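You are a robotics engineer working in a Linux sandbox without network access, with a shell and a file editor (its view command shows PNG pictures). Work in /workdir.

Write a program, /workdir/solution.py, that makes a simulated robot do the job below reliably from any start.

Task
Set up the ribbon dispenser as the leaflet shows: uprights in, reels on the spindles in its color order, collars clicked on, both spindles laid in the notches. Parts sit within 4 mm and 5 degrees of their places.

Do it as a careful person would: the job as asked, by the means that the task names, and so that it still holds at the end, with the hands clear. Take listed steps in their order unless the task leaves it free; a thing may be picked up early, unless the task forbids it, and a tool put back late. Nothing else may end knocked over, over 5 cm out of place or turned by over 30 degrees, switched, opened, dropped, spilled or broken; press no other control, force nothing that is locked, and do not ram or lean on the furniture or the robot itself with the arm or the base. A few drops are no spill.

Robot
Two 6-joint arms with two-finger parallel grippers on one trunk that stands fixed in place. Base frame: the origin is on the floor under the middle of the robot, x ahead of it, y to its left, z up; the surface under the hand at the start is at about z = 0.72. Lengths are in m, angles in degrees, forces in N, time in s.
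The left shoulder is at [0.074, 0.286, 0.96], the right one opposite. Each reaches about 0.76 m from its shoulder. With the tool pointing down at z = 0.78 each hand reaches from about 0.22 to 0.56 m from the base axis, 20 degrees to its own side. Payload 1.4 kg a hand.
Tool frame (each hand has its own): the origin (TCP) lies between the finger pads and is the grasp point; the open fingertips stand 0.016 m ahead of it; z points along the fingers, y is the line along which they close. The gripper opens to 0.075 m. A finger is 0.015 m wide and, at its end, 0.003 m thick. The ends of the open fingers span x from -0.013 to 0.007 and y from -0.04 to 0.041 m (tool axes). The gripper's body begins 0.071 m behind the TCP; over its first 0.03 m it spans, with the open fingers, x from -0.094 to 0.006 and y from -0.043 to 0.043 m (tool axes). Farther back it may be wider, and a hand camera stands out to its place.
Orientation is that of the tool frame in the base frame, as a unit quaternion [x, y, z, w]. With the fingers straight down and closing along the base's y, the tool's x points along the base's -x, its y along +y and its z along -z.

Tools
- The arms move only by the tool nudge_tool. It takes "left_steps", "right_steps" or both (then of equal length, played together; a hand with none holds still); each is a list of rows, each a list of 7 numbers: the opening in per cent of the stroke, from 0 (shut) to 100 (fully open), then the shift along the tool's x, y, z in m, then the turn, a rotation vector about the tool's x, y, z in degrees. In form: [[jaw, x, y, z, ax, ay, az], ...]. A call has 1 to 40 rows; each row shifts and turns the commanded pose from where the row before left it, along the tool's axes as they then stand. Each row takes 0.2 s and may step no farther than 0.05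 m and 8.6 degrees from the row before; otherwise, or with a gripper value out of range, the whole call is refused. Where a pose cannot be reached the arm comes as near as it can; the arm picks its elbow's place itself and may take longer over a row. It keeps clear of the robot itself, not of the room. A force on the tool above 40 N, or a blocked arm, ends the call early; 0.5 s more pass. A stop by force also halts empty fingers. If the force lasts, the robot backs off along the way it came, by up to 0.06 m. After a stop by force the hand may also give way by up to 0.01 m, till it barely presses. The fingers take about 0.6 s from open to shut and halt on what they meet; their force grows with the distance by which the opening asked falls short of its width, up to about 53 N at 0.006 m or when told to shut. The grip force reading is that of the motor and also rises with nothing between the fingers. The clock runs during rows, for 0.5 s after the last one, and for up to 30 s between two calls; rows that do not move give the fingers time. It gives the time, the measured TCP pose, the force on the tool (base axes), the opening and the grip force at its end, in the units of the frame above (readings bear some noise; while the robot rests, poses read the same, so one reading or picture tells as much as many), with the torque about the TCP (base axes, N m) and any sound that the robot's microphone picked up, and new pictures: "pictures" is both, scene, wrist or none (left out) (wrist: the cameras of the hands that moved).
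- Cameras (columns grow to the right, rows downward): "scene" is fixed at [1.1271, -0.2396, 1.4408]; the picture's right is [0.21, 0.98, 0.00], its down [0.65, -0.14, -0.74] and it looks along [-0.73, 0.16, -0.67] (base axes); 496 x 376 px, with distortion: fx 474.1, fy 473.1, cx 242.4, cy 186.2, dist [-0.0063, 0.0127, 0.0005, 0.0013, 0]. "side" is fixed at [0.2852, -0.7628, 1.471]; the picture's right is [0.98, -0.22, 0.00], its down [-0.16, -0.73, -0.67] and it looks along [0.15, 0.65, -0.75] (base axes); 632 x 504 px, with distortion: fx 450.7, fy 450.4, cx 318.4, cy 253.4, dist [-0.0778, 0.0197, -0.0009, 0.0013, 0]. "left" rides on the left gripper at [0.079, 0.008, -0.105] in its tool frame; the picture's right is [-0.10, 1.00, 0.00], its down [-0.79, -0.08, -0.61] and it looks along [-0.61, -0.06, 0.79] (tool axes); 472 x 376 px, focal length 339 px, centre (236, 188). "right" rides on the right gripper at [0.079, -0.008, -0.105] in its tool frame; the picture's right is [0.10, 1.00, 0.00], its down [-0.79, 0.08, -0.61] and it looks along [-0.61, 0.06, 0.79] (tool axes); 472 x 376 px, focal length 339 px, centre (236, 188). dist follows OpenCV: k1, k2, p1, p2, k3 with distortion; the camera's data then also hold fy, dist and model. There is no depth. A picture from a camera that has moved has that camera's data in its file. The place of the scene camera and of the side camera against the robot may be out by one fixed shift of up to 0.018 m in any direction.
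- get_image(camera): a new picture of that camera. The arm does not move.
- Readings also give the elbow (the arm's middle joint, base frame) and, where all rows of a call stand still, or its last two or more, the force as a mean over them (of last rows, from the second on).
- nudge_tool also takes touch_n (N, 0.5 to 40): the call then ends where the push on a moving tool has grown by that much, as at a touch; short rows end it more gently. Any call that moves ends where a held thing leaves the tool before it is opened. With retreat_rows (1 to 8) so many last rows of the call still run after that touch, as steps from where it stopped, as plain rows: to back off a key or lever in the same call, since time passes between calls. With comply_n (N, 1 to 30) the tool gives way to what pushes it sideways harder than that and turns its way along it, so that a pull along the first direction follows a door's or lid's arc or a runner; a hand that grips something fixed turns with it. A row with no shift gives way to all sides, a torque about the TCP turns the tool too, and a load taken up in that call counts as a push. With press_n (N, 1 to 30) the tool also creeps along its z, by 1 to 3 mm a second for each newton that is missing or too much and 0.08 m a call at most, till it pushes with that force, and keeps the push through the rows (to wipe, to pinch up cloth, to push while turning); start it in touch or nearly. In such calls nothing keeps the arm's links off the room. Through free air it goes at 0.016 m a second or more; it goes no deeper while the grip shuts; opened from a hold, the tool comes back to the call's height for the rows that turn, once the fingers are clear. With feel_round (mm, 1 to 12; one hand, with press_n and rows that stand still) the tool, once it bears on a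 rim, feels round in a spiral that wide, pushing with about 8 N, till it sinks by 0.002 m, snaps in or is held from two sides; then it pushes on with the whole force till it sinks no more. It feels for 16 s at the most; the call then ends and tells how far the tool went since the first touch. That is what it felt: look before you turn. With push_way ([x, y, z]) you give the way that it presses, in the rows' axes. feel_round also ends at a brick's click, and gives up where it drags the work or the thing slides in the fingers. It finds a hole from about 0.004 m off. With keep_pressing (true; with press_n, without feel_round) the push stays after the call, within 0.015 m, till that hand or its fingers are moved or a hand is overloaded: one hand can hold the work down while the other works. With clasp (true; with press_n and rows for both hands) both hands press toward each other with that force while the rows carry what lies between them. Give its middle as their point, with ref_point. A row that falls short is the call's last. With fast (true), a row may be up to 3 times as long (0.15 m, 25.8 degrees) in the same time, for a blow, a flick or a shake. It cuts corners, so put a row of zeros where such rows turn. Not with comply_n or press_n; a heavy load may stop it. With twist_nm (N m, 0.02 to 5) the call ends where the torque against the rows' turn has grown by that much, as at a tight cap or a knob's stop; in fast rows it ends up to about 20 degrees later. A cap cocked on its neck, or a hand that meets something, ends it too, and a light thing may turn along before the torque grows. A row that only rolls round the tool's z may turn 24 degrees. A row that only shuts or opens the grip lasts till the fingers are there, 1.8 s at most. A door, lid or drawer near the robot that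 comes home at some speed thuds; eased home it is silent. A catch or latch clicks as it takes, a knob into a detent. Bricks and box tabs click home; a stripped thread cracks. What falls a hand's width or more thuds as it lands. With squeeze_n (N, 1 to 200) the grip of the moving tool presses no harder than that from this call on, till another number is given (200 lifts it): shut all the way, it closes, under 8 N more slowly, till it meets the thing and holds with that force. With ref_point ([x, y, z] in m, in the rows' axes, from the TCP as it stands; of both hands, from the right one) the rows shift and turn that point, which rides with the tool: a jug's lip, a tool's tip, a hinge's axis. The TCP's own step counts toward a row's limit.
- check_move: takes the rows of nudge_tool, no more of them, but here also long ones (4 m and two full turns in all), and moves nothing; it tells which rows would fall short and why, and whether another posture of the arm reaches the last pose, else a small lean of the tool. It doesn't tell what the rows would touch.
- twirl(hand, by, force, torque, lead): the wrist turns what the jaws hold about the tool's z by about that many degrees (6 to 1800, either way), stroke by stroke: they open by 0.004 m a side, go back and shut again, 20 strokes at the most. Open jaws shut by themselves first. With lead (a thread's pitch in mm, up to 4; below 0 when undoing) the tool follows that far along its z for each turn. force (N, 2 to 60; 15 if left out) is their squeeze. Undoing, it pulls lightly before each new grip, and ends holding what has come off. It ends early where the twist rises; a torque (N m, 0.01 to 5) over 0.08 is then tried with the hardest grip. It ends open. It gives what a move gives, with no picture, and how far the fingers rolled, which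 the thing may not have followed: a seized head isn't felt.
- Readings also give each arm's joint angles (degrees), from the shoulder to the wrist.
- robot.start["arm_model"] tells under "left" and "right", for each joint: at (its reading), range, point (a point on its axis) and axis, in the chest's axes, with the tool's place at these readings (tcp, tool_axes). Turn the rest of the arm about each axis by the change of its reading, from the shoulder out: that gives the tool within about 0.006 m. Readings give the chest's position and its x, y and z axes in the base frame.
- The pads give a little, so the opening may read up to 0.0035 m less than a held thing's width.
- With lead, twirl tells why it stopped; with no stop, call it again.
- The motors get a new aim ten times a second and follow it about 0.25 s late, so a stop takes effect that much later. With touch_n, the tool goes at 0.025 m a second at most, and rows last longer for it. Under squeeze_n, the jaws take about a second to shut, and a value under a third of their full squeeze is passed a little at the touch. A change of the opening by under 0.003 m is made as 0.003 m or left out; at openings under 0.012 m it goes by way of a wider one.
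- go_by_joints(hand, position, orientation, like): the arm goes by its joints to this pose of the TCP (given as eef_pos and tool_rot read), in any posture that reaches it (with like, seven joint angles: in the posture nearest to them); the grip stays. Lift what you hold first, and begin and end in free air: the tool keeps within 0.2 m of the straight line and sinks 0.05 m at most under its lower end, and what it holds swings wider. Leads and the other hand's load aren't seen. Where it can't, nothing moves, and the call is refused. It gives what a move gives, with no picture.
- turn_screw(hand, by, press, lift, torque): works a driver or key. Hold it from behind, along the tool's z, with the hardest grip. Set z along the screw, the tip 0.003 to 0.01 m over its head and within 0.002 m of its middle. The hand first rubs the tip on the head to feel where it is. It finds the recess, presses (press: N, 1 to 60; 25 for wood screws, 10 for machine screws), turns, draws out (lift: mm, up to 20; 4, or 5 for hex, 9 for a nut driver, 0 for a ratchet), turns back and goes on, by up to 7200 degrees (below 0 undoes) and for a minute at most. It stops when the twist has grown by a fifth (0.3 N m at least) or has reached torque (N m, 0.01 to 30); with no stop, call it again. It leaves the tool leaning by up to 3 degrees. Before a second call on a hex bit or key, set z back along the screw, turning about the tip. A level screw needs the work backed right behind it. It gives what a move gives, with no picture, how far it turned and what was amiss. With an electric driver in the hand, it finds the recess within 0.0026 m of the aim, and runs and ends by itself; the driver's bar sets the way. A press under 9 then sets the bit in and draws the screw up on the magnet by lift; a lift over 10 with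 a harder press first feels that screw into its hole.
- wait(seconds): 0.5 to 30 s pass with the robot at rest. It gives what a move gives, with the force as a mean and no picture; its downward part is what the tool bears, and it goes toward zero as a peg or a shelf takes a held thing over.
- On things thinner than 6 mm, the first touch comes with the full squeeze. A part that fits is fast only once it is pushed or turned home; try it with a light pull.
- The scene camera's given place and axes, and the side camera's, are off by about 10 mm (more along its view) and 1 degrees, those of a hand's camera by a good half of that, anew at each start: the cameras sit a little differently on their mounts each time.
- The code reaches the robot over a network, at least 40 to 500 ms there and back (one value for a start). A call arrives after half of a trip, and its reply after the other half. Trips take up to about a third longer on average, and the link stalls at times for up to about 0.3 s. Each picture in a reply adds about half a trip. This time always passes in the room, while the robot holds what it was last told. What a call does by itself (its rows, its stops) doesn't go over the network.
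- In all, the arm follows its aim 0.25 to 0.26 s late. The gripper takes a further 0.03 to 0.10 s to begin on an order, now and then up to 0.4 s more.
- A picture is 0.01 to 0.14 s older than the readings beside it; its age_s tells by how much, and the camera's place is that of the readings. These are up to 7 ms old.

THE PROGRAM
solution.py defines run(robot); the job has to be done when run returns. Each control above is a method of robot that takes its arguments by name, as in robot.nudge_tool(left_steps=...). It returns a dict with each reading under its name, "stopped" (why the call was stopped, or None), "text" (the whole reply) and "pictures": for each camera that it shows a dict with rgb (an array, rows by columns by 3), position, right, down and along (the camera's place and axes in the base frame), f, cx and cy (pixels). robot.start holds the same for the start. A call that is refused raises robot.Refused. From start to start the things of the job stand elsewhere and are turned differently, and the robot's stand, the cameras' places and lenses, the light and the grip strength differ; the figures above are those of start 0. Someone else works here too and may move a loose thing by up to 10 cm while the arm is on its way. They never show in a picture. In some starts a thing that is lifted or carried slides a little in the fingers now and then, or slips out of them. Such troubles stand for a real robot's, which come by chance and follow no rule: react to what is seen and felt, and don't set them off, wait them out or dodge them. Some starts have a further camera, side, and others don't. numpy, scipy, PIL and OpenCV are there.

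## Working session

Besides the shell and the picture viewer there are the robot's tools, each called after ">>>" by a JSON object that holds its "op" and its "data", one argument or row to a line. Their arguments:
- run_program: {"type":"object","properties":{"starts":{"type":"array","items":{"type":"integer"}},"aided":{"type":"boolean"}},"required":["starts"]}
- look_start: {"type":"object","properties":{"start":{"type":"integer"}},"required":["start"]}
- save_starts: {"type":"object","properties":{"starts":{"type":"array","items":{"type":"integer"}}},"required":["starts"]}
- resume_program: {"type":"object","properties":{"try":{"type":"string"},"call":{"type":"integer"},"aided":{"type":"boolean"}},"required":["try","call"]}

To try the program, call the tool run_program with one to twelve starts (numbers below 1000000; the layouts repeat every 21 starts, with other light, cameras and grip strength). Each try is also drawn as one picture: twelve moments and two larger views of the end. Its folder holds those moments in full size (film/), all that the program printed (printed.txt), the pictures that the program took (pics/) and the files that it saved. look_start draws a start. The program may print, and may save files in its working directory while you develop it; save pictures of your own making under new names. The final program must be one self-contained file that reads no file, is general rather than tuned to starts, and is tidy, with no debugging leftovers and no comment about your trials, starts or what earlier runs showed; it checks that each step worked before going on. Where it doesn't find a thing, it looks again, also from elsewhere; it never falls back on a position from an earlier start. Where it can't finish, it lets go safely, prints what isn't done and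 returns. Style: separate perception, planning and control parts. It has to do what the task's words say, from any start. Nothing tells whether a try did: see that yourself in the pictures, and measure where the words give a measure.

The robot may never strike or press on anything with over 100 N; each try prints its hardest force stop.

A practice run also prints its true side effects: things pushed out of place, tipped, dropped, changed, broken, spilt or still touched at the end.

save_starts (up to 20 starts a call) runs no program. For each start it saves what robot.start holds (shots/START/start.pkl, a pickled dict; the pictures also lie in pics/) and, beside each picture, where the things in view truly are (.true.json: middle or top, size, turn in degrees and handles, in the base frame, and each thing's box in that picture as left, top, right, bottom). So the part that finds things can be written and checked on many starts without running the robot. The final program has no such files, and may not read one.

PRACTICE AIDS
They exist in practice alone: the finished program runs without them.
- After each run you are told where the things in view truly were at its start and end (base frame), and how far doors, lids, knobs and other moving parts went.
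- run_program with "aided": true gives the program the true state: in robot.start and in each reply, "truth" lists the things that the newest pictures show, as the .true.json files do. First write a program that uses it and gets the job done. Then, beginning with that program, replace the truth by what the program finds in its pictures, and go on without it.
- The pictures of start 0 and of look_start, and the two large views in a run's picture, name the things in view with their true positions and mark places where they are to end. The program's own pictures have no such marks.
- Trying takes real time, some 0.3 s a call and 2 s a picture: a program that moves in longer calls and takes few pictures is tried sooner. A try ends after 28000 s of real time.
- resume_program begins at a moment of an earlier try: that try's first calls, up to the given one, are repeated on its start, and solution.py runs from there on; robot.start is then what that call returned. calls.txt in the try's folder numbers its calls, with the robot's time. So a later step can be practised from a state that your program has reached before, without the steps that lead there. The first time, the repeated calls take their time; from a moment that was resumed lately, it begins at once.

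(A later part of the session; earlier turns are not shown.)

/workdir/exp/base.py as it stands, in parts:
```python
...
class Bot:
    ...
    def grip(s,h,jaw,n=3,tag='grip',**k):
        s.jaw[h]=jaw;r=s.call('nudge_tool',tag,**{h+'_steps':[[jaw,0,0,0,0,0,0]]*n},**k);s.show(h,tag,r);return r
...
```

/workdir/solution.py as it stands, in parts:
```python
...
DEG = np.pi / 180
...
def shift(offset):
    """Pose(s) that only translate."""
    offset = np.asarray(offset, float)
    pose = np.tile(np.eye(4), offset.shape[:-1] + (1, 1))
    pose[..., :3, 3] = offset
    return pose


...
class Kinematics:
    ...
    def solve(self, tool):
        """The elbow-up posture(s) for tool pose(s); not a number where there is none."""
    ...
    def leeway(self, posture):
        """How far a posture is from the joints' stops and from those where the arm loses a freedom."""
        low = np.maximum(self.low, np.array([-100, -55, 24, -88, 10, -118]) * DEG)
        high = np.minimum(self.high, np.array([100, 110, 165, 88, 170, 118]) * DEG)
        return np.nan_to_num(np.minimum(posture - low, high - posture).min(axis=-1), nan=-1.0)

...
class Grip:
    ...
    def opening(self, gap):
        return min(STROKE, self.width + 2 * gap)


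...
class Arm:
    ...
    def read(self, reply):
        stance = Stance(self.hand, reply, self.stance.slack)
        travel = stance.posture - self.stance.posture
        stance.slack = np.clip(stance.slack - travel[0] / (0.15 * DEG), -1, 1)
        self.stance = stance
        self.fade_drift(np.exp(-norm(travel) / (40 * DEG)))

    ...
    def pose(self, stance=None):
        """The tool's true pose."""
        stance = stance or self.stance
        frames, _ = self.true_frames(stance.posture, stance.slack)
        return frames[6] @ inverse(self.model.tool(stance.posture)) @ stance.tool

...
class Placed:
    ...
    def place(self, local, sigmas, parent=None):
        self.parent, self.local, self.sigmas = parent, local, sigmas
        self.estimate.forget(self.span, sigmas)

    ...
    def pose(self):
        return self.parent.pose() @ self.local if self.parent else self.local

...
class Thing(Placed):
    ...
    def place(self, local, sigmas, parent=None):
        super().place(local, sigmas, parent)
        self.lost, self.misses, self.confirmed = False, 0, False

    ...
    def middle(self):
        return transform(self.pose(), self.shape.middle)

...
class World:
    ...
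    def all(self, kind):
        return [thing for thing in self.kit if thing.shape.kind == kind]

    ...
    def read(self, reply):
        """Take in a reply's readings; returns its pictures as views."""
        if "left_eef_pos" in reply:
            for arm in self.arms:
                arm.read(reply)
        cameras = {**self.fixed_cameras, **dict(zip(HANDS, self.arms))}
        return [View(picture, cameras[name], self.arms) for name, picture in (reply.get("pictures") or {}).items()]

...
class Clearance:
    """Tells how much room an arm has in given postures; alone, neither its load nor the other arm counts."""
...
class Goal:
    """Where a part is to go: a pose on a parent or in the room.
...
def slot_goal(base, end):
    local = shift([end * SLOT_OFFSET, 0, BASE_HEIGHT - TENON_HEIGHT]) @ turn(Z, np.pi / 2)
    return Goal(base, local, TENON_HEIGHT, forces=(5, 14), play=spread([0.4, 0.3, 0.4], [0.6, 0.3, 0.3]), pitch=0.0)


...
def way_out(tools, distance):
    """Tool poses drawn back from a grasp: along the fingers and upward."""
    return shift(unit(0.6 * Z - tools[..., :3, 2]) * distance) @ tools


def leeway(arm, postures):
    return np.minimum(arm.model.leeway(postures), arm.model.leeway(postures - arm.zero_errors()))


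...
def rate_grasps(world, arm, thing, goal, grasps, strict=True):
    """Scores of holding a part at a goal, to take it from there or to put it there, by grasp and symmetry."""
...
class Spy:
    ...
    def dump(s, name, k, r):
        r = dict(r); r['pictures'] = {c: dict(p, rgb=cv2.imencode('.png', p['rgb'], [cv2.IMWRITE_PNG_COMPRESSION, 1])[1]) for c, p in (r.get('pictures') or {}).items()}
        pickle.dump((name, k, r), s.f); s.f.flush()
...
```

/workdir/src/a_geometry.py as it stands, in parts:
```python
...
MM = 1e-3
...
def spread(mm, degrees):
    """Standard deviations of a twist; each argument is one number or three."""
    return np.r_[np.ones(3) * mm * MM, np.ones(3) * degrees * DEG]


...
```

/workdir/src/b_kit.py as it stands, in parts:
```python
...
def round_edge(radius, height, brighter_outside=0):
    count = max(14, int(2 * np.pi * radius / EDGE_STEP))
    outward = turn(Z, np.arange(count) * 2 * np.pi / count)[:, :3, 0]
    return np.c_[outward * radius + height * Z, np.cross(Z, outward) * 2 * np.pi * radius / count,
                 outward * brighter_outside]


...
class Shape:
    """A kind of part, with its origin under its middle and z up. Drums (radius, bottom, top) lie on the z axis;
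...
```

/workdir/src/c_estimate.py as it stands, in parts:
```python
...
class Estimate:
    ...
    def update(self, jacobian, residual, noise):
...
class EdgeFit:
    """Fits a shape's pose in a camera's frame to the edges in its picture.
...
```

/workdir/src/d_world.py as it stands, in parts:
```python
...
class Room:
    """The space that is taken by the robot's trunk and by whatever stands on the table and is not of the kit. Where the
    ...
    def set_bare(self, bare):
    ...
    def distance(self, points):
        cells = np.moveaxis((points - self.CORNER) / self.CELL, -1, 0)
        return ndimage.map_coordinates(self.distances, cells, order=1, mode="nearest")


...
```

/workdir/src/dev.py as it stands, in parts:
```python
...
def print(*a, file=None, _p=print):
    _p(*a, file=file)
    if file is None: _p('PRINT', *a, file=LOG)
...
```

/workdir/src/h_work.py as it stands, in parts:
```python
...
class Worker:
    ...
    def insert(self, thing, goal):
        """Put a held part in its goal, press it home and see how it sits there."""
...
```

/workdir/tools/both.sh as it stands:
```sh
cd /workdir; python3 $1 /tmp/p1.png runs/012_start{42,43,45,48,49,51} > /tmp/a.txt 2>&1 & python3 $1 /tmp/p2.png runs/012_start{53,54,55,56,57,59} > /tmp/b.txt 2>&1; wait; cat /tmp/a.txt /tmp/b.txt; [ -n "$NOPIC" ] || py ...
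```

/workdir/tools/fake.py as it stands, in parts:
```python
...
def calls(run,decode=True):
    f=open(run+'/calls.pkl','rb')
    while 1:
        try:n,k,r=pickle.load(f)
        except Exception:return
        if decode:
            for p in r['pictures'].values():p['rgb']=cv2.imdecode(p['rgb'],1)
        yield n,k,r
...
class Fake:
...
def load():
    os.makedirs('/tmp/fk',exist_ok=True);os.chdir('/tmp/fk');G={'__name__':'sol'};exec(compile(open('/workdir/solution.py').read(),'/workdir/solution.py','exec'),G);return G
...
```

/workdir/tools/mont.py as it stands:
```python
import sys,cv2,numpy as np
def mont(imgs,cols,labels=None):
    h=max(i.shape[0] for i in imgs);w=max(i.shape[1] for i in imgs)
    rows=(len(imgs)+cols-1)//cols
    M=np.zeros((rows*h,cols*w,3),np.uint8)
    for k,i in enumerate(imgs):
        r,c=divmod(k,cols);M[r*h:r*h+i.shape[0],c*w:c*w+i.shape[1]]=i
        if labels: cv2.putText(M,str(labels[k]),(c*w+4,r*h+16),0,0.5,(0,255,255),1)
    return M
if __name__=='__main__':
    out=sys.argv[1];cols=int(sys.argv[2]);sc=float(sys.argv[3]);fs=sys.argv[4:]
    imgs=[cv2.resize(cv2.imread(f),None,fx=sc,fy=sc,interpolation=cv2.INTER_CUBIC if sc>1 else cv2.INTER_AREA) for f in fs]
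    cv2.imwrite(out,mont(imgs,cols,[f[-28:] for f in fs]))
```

View /workdir/runs/013_start49/film.png

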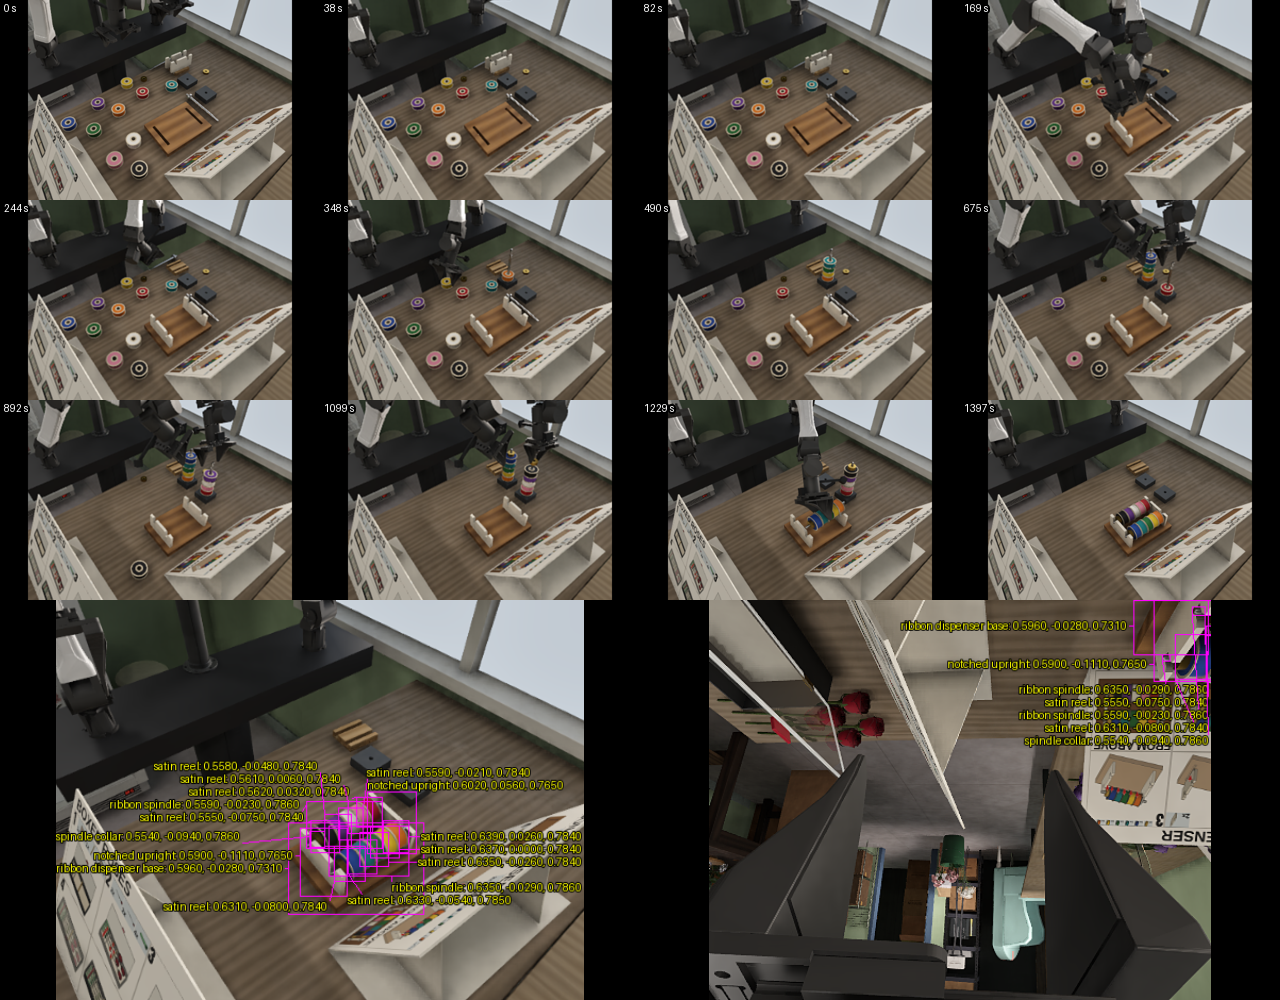

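```bash
cd /workdir && sed -n '875,891p;1031,1047p' runs/013_start49/dev.txt | cut -c1-130; grep -c heard runs/013_start49/dev.txt; python3 tools/pv.py runs/013_start49 "$(for l in 837 839 856 858 887 890; do head -$l runs/013_start49/dev.txt | grep '^#' | tail -1 | cut -d' ' -f1 | tr -d '#'; done | paste -sd,)" 3 1.1
```

```text
#358 t1014 l nu 5 [425.4 195.9 931.5] F [-2.7 -0.2 -0.6] w29.4 g55 
#359 t1015 l nu 4 [424.1 195.3 926.4] F [0.2 0.  1.2] w29.4 g55 
  HEIGHT collar [-2.7  0.9 -8.9]
#360 t1018 l nu 7 [427.5 194.8 908.5] F [ 1.7 -0.2  5.7] w29.4 g55 
#361 t1020 l nu 5 [427.6 195.  907.8] F [-0.5 -0.2  9.2] w29.4 g55 
#362 t1022 l nu 5 [430.8 194.4 907.1] F [-0.5  0.4 14.3] w29.4 g55 
#363 t1023 l nu 5 [429.6 194.6 905.8] F [-1.1  0.  18.2] w29.4 g55  heard: snap
#364 t1025 l nu 5 [430.2 194.8 905. ] F [-3.8  0.1 22.6] w29.4 g55 
#365 t1027 l nu 5 [429.6 195.3 899.6] F [-1.7 -0.5 25.2] w29.4 g54 
#366 t1030 l nu 9 [431.3 194.  907.9] F [ 2.5 -1.2  0.7] w29.4 g54 
#367 t1031 l nu 2 [430.4 194.7 907.7] F [ 0.9 -0.2  0.3] w47.5 g0 
#368 t1034 l nu 9 [415.  197.6 961.3] F [ 1.3  0.3 -0.4] w47.5 g0 PIC
    see spindle True 0.70(0.8) 0.70(0.6) 0.81(0.9) n22 moved [ 0.8 -0.1  0.3] 0.3d err[ 0.1 -4.5  0.7] tilt0/0
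    see collar True 0.87(5.6) 0.87(5.3) 0.89(4.5) 0.89(2.3) n84 moved [-6.3  2.6  3.8] 2.0d 
#369 get_image {'camera': 'right'}
    see stand True 0.87(1.4) n56 moved [ 0. -0. -0.] 0.0d 
    see collar True 0.45(1.2) 0.85(5.5) 0.93(4.4) n60 moved [ 4.8 -1.9 -5.6] 2.0d 
#415 t1133 l nu 5 [542.9 195.7 933.3] F [-0.7  0.4  0.1] w30.6 g55 
#416 t1135 l nu 5 [541.1 194.7 927.9] F [-10.9   3.3  -3.4] w30.6 g55 
  HEIGHT collar [-3.1  0.5 -6.3]
#417 t1138 l nu 7 [545.5 195.3 908.2] F [ 5.4 -0.9  4.5] w30.6 g55 
#418 t1139 l nu 5 [545.9 195.5 907. ] F [-4.1  0.8  5.6] w30.6 g55 
#419 t1141 l nu 5 [546.3 195.8 906.4] F [ 5.  -1.4 14.3] w30.6 g55 
#420 t1143 l nu 5 [549.9 195.8 905.7] F [ 4.4 -0.9 16.9] w30.6 g55 
#421 t1145 l nu 5 [550.1 194.9 903.5] F [ 2.8  0.2 22.1] w30.6 g55  heard: snap
#422 t1147 l nu 5 [549.1 195.1 901.1] F [-3.9 -0.3 23.8] w30.4 g55 
#423 t1150 l nu 12 [548.4 194.6 907.7] F [ 2.3  0.3 -1. ] w30.4 g55 
#424 t1152 l nu 2 [547.5 194.5 907.3] F [ 3.9 -2.2 -0.4] w47.4 g0 
#425 t1154 l nu 8 [533.2 197.9 958.7] F [ 0.9 -0.6 -0.2] w47.4 g0 PIC
    see spindle True 0.63(0.4) 0.63(0.3) 0.51(1.8) n22 moved [ 0.   0.1 -0.1] 0.0d err[-0.3 -3.8 -0.2] tilt0/1
    see collar True 0.54(2.1) 0.69(3.6) 0.85(5.2) 0.82(2.7) n82 moved [-3.2  1.7  2.1] 3.1d err[-2.8 -2.4  3.9] tilt0/3
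#426 get_image {'camera': 'right'}
    see stand True 0.97(2.4) n40 moved [-0.3 -0.2  0. ] 0.0d 
    see collar True 0.86(4.0) n64 moved [ 2.1 -0.8 -2.8] 1.0d err[-0.7 -3.1  1.2] tilt0/3
4
```

View /workdir/v/a.jpg

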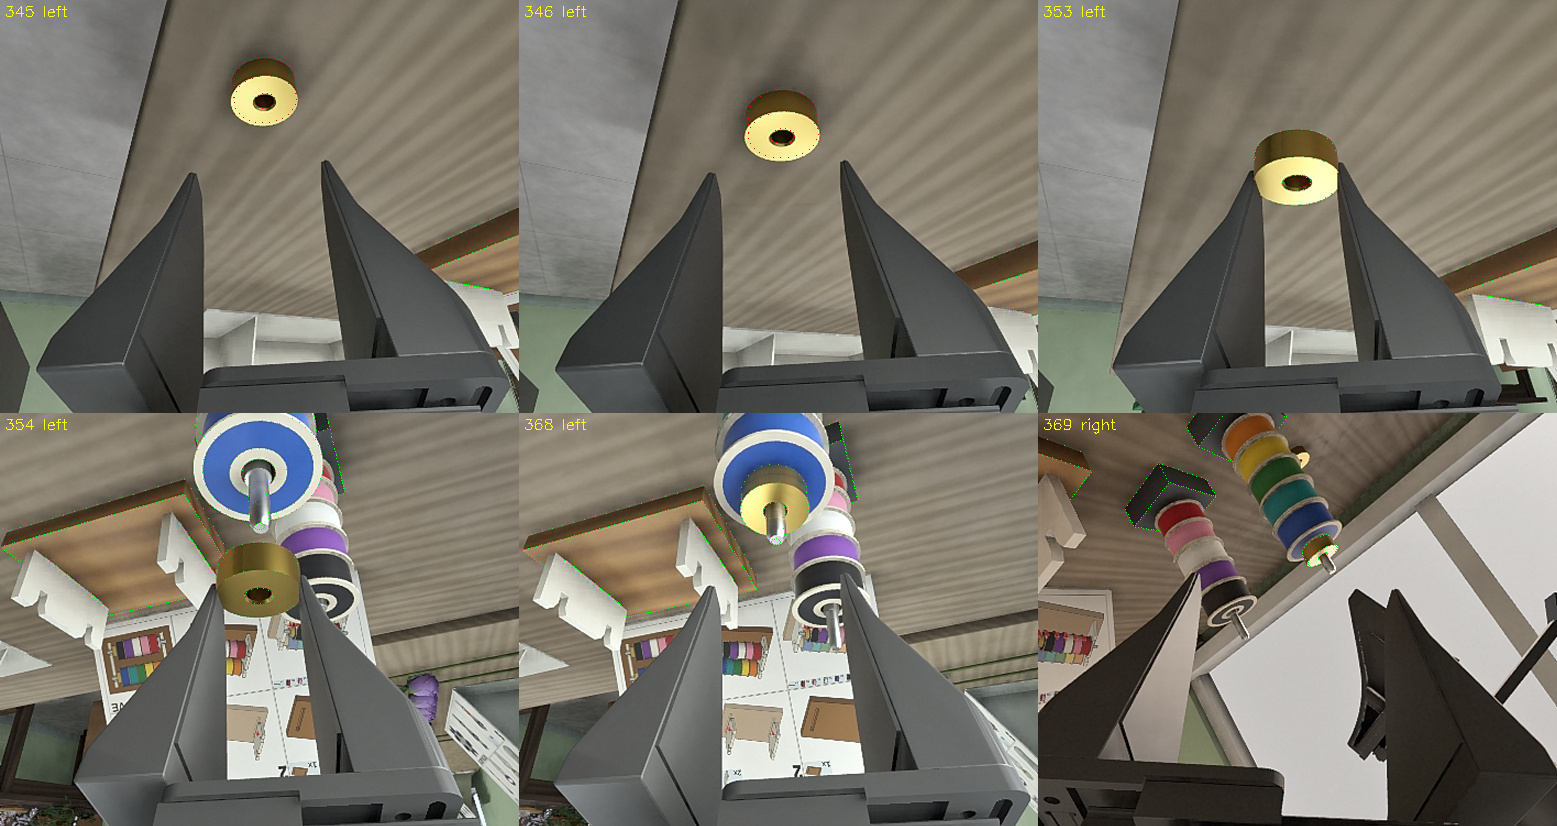

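```bash
cd /workdir && cat > tools/t22.py <<'E'
from fake import *
run=os.path.abspath(sys.argv[1]);G=load();f=Fake(run,G,1e9,True);S=[]
def after(r,dt,w,view,thing,*a):
    if thing.shape.kind=='collar' and view.stance and r[0].amount>55 and not any(s[0] is view for s in S):S.append((view,r[0].pose,r[0].screens))
G['wrap'](G['World'],'fit',after)
try:G['run'](f)
except End:pass
globals().update({k:v for k,v in G.items() if k[0]!='_' and k not in('print','f','run')})
print(len(S))
for R,H,B in [(15,12,5),(15.5,12,5),(16,12,5),(16.5,12,5),(16,11,5),(16,13,5),(16,12,4.3),(16,12,4.6),(16,12,5.3),(16,12,5.6)]:
    sh=Shape('collar',[round_edge(r*MM,h*MM) for r in (B,R) for h in (0,H)],(),[(R*MM,0,H*MM)])
    s=np.array([EdgeFit(v,sh,p,np.diag(spread(3,1)**2),sc).share for v,p,sc in S]);print(R,H,B,'%.3f'%s.mean(),(s*100).astype(int))
E
python3 tools/t22.py runs/013_start49; python3 - <<'E'
import pickle,sys
sys.path.insert(0,'/workdir/tools')
from fake import calls
L=list(calls('/workdir/runs/013_start49',False))
print([t for t in L[0][2]['truth'] if 'collar' in t['name']])
for i in (419,420,421,422,423,424,426):
    T=L[i][2].get('truth') or []
    print(i,[(t['name'][-7:],t['centre'],t['tilt']) for t in T if t['name'][-6:] in('collar','pindle')])
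E
```

```text
Setback: the spindle has been moved
Setback: the collar is not where it was
Setback: the collar is not where it was
Setback: the collar is not where it was
The dispenser is set up.
32
15 12 5 0.891 [ 79  94 100  74  90  92  86  96  91  95  98  96  93  79  89  94  90  90  95  91  93  98  91  90  80  76  76  80  78  83  80  99]
15.5 12 5 0.879 [95 96 94 90 97 92 91 93 93 97 91 91 86 77 91 96 82 83 95 87 87 97 85 85 76 76 74 76 76 69 80 97]
16 12 5 0.839 [85 98 92 90 97 91 89 80 84 97 84 84 78 71 86 93 80 77 91 82 77 92 82 79 72 72 77 72 75 70 77 95]
16.5 12 5 0.816 [91 90 92 93 97 90 91 76 76 94 75 78 71 67 87 92 81 76 88 81 79 89 79 79 69 67 69 65 67 62 89 95]
16 11 5 0.784 [90 98 96 92 97 91 89 76 71 82 77 71 79 62 79 89 71 66 78 77 63 78 77 73 64 65 67 70 66 69 74 97]
16 13 5 0.791 [81 95 92 94 94 91 93 80 73 91 82 73 70 65 82 86 82 72 88 77 76 85 80 69 72 68 65 56 63 63 72 83]
16 12 4.3 0.849 [86 96 94 90 98 94 92 76 82 84 75 82 78 82 85 94 82 80 84 87 90 83 88 84 77 75 77 72 77 72 85 96]
16 12 4.6 0.820 [ 86 100  96  90  98  94  92  73  76  91  73  77  71  71  85  94  82  79  88  82  80  87  79  79  72  65  68  65  70  70  80  95]
16 12 5.3 0.897 [77 95 92 91 90 89 88 95 98 97 95 98 97 84 89 92 84 87 97 88 90 98 90 88 84 77 79 79 81 79 91 94]
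16 12 5.6 0.928 [ 75  89  90  91  89  92  88  95  98  95  95  98 100  91  91  92  92  95  98  95  98 100  98  95  95  86  90  86  88  88  91  94]
[{'name': 'spindle collar', 'centre': [0.43, 0.326, 0.726], 'size': [0.032, 0.03, 0.012], 'yaw': 97.0, 'tilt': 0, 'foot_top_z': [0.72, 0.732]}]
419 [('spindle', [0.425, 0.195, 0.822], 0), ('spindle', [0.548, 0.193, 0.823], 2), (' collar', [0.55, 0.192, 0.895], 2)]
420 [('spindle', [0.425, 0.195, 0.822], 0), ('spindle', [0.55, 0.192, 0.823], 4), (' collar', [0.554, 0.191, 0.895], 1)]
421 [('spindle', [0.425, 0.195, 0.822], 0), ('spindle', [0.551, 0.192, 0.823], 4), (' collar', [0.555, 0.191, 0.894], 1)]
422 [('spindle', [0.425, 0.195, 0.822], 0), ('spindle', [0.551, 0.192, 0.823], 4), (' collar', [0.556, 0.19, 0.894], 2)]
423 [('spindle', [0.425, 0.195, 0.822], 0), ('spindle', [0.548, 0.192, 0.823], 3), (' collar', [0.552, 0.191, 0.894], 3)]
424 [('spindle', [0.425, 0.195, 0.822], 0), ('spindle', [0.544, 0.194, 0.822], 0), (' collar', [0.544, 0.194, 0.893], 0)]
426 [('spindle', [0.425, 0.195, 0.822], 0), ('spindle', [0.544, 0.194, 0.822], 0), (' collar', [0.544, 0.194, 0.893], 0)]
```

```bash
cd /workdir && grep -B2 -A1 heard runs/013_start49/dev.txt | head -9 | cut -c1-110; grep heard runs/013_start43/dev.txt | cut -c1-110
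cat > tools/snap.py <<'E'
"""snap.py RUN... : pickles the world after the recorded survey to /tmp/w/N.pkl"""
from fake import *
import types
def module():
    os.environ.update(DEVLOG='/dev/null',DEVPKL='/dev/null',DEVFIT='/dev/null')
    m=types.ModuleType('sol');sys.modules['sol']=m;exec(compile(open('/workdir/solution.py').read(),'/workdir/solution.py','exec'),m.__dict__);return m.__dict__
if __name__=='__main__':
  os.makedirs('/tmp/w',exist_ok=True)
  for run in [a for a in sys.argv[1:] if a.startswith('runs')]:
    n=run.split('start')[-1];G=module();f=Fake(run,G,22);L=G['Lookout'];old=L.survey
    def survey(s):
        old(s);pickle.dump(s.world,open('/tmp/w/%d.pkl'%(int(n)%21),'wb'));raise End
    L.survey=survey
    try:G['run'](f)
    except End:pass
E
NOPIC=1 bash tools/both.sh tools/snap.py
cat > tools/t23.py <<'E'
from snap import *
G=module();globals().update({k:v for k,v in G.items() if k[0]!='_' and k not in('print','run')})
def W(n):return pickle.load(open('/tmp/w/%d.pkl'%n,'rb'))
def why(w,t,goal):
    s=''
    for a in w.arms:
        tools=goal.pose()@t.shape.symmetries@t.grip.grasps[:,None]
        st=[tools,way_out(tools,.03),way_out(tools,.06),shift((goal.entry+.02)*Z)@tools]
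        P=np.array([a.model.solve(x) for x in st]);sp=leeway(a,P).min(0);ok=sp>0
        c=Clearance(w,a,t.grip.opening(goal.gap),[t],alone=True)
        f=lambda:max(np.min([c(p[ok]) for p in P],axis=0),default=np.nan)*1e3
        al=f();b=c.bodies;c.bodies=[];ro=f();c.bodies=b;c.room=types.SimpleNamespace(distance=lambda p:np.ones(p.shape[:-1]));pa=f()
        s+=' | %s spare %.0f n%d all %.0f room %.0f parts %.0f'%(a.hand[0],sp.max()/DEG,ok.sum(),al,ro,pa)
    return s
if __name__=='__main__':
  for n in sorted(int(f[:-4]) for f in os.listdir('/tmp/w')):
    w=W(n);base=w.all('base')[0]
    for u,e in zip(w.all('upright'),(1,-1)):
        g=slot_goal(base,e)
        if max(rate_grasps(w,a,u,g,u.grip.grasps).max() for a in w.arms)<-1.5:print(n,'slot',g.pose()[:2,3]*1e3,'%.0f'%(np.arctan2(*base.pose()[1::-1,0])/DEG),why(w,u,g))
    for u,e in zip(w.all('upright'),(1,-1)):g=slot_goal(base,e);u.place(g.local,g.play,base)
    for t in w.all('reel')+w.all('collar')+w.all('spindle'):
        g=Goal(None,t.pose(),entry=.02)
        if not t.parent and max(rate_grasps(w,a,t,g,t.grip.grasps).max() for a in w.arms)<-1.5:print(n,t.name[:7],t.middle()[:2]*1e3,why(w,t,g))
E
python3 tools/t23.py
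```

```text
  HEIGHT orange reel [-1.6  2.9 -9.2]
#102 t328 l nu 12 [427.7 195.8 861.9] F [0.2 0.4 0.6] w55.7 g21 
#103 t329 l nu 2 [427.7 195.3 860.8] F [-0.6  0.5  0.8] w74.6 g0  heard: thud
#104 t332 l nu 9 [403.5 201.6 911.6] F [-0.3 -0.2 -0.7] w74.6 g0 PIC
--
  HEIGHT red reel [ -3.7   1.7 -12.1]
#233 t670 l nu 12 [544.6 197.4 861.9] F [2.4 0.2 0.6] w55.7 g21 
#234 t672 l nu 2 [544.2 197.3 860.3] F [ 0.9 -0.2  0.4] w74.6 g0  heard: thud
#235 t675 l nu 9 [524.3 200.9 911.9] F [-3.2  0.8 -3.4] w74.6 g0 PIC
#114 t337 r nu 2 [430.8 196.9 864.6] F [-2.  -3.3  0.5] w75.0 g0  heard: thud
3 orange  [657.4 -56. ]  | l spare 31 n35 all -25 room -4 parts -25 | r spare 42 n59 all 0 room 8 parts 0
6 collar [713.8   2. ]  | l spare 25 n18 all -25 room -25 parts -25 | r spare 24 n18 all -25 room -25 parts -25
9 slot [638.2   4.5] -173  | l spare -57 n0 all nan room nan parts nan | r spare -57 n0 all nan room nan parts nan
11 collar [613.8 -65.2]  | l spare 39 n43 all -6 room 8 parts -6 | r spare 50 n62 all 0 room 8 parts 8
12 pink re [ 777.9 -205.5]  | l spare -57 n0 all nan room nan parts nan | r spare 20 n20 all -45 room -45 parts -45
12 orange  [738.4 -79.7]  | l spare -57 n0 all nan room nan parts nan | r spare 25 n26 all -25 room -25 parts -25
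12 spindle [756.4  84.2]  | l spare 25 n113 all -9 room 1 parts -9 | r spare -57 n0 all nan room nan parts nan
14 slot [720.8 -49.9] -42  | l spare -57 n0 all nan room nan parts nan | r spare -38 n0 all nan room nan parts nan
14 black r [ 737.6 -290.2]  | l spare -57 n0 all nan room nan parts nan | r spare 35 n47 all -12 room -4 parts -4
15 spindle [626.4  51.2]  | l spare 39 n427 all 1 room 1 parts 1 | r spare 42 n142 all -14 room 6 parts -14
17 slot [641.   23.1] -12  | l spare -57 n0 all nan room nan parts nan | r spare -57 n0 all nan room nan parts nan
```

```bash
cd /workdir && cat > tools/t24.py <<'E'
from t23 import *
for n in (3,6,11,12,14,15):
    w=W(n);base=w.all('base')[0]
    for t in w.all('reel')+w.all('collar')+w.all('spindle'):
        g=Goal(None,t.pose(),entry=.02)
        if not t.parent and max(rate_grasps(w,a,t,g,t.grip.grasps).max() for a in w.arms)<-1.5:
            r=w.room;w.room=Room();w.room.set_bare(r.bare|True)
            print(n,t.name[:7],t.middle()[:2]*1e3,'leaflet %.0f'%(r.distance(t.middle()[None])[0]*1e3),why(w,t,g));w.room=r
print(w.arms[0].model.low/DEG,w.arms[0].model.high/DEG)
E
python3 tools/t24.py; python3 tools/mont.py v/a.jpg 3 1 shots/{6,12,14,19,20,7}/pics/000_scene.png
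```

```text
6 collar [713.8   2. ] leaflet 61  | l spare 25 n18 all -25 room -25 parts -25 | r spare 24 n18 all -25 room -25 parts -25
12 pink re [ 777.9 -205.5] leaflet 72  | l spare -57 n0 all nan room nan parts nan | r spare 20 n20 all -45 room -45 parts -45
12 orange  [738.4 -79.7] leaflet 97  | l spare -57 n0 all nan room nan parts nan | r spare 25 n26 all -25 room -25 parts -25
12 spindle [756.4  84.2] leaflet 79  | l spare 25 n113 all -7 room 1 parts -7 | r spare -57 n0 all nan room nan parts nan
14 black r [ 737.6 -290.2] leaflet 75  | l spare -57 n0 all nan room nan parts nan | r spare 35 n47 all -4 room -4 parts -4
[-148.  -88.    2.  -88.    2. -118.] [173. 118. 175.  88. 178. 118.]
```

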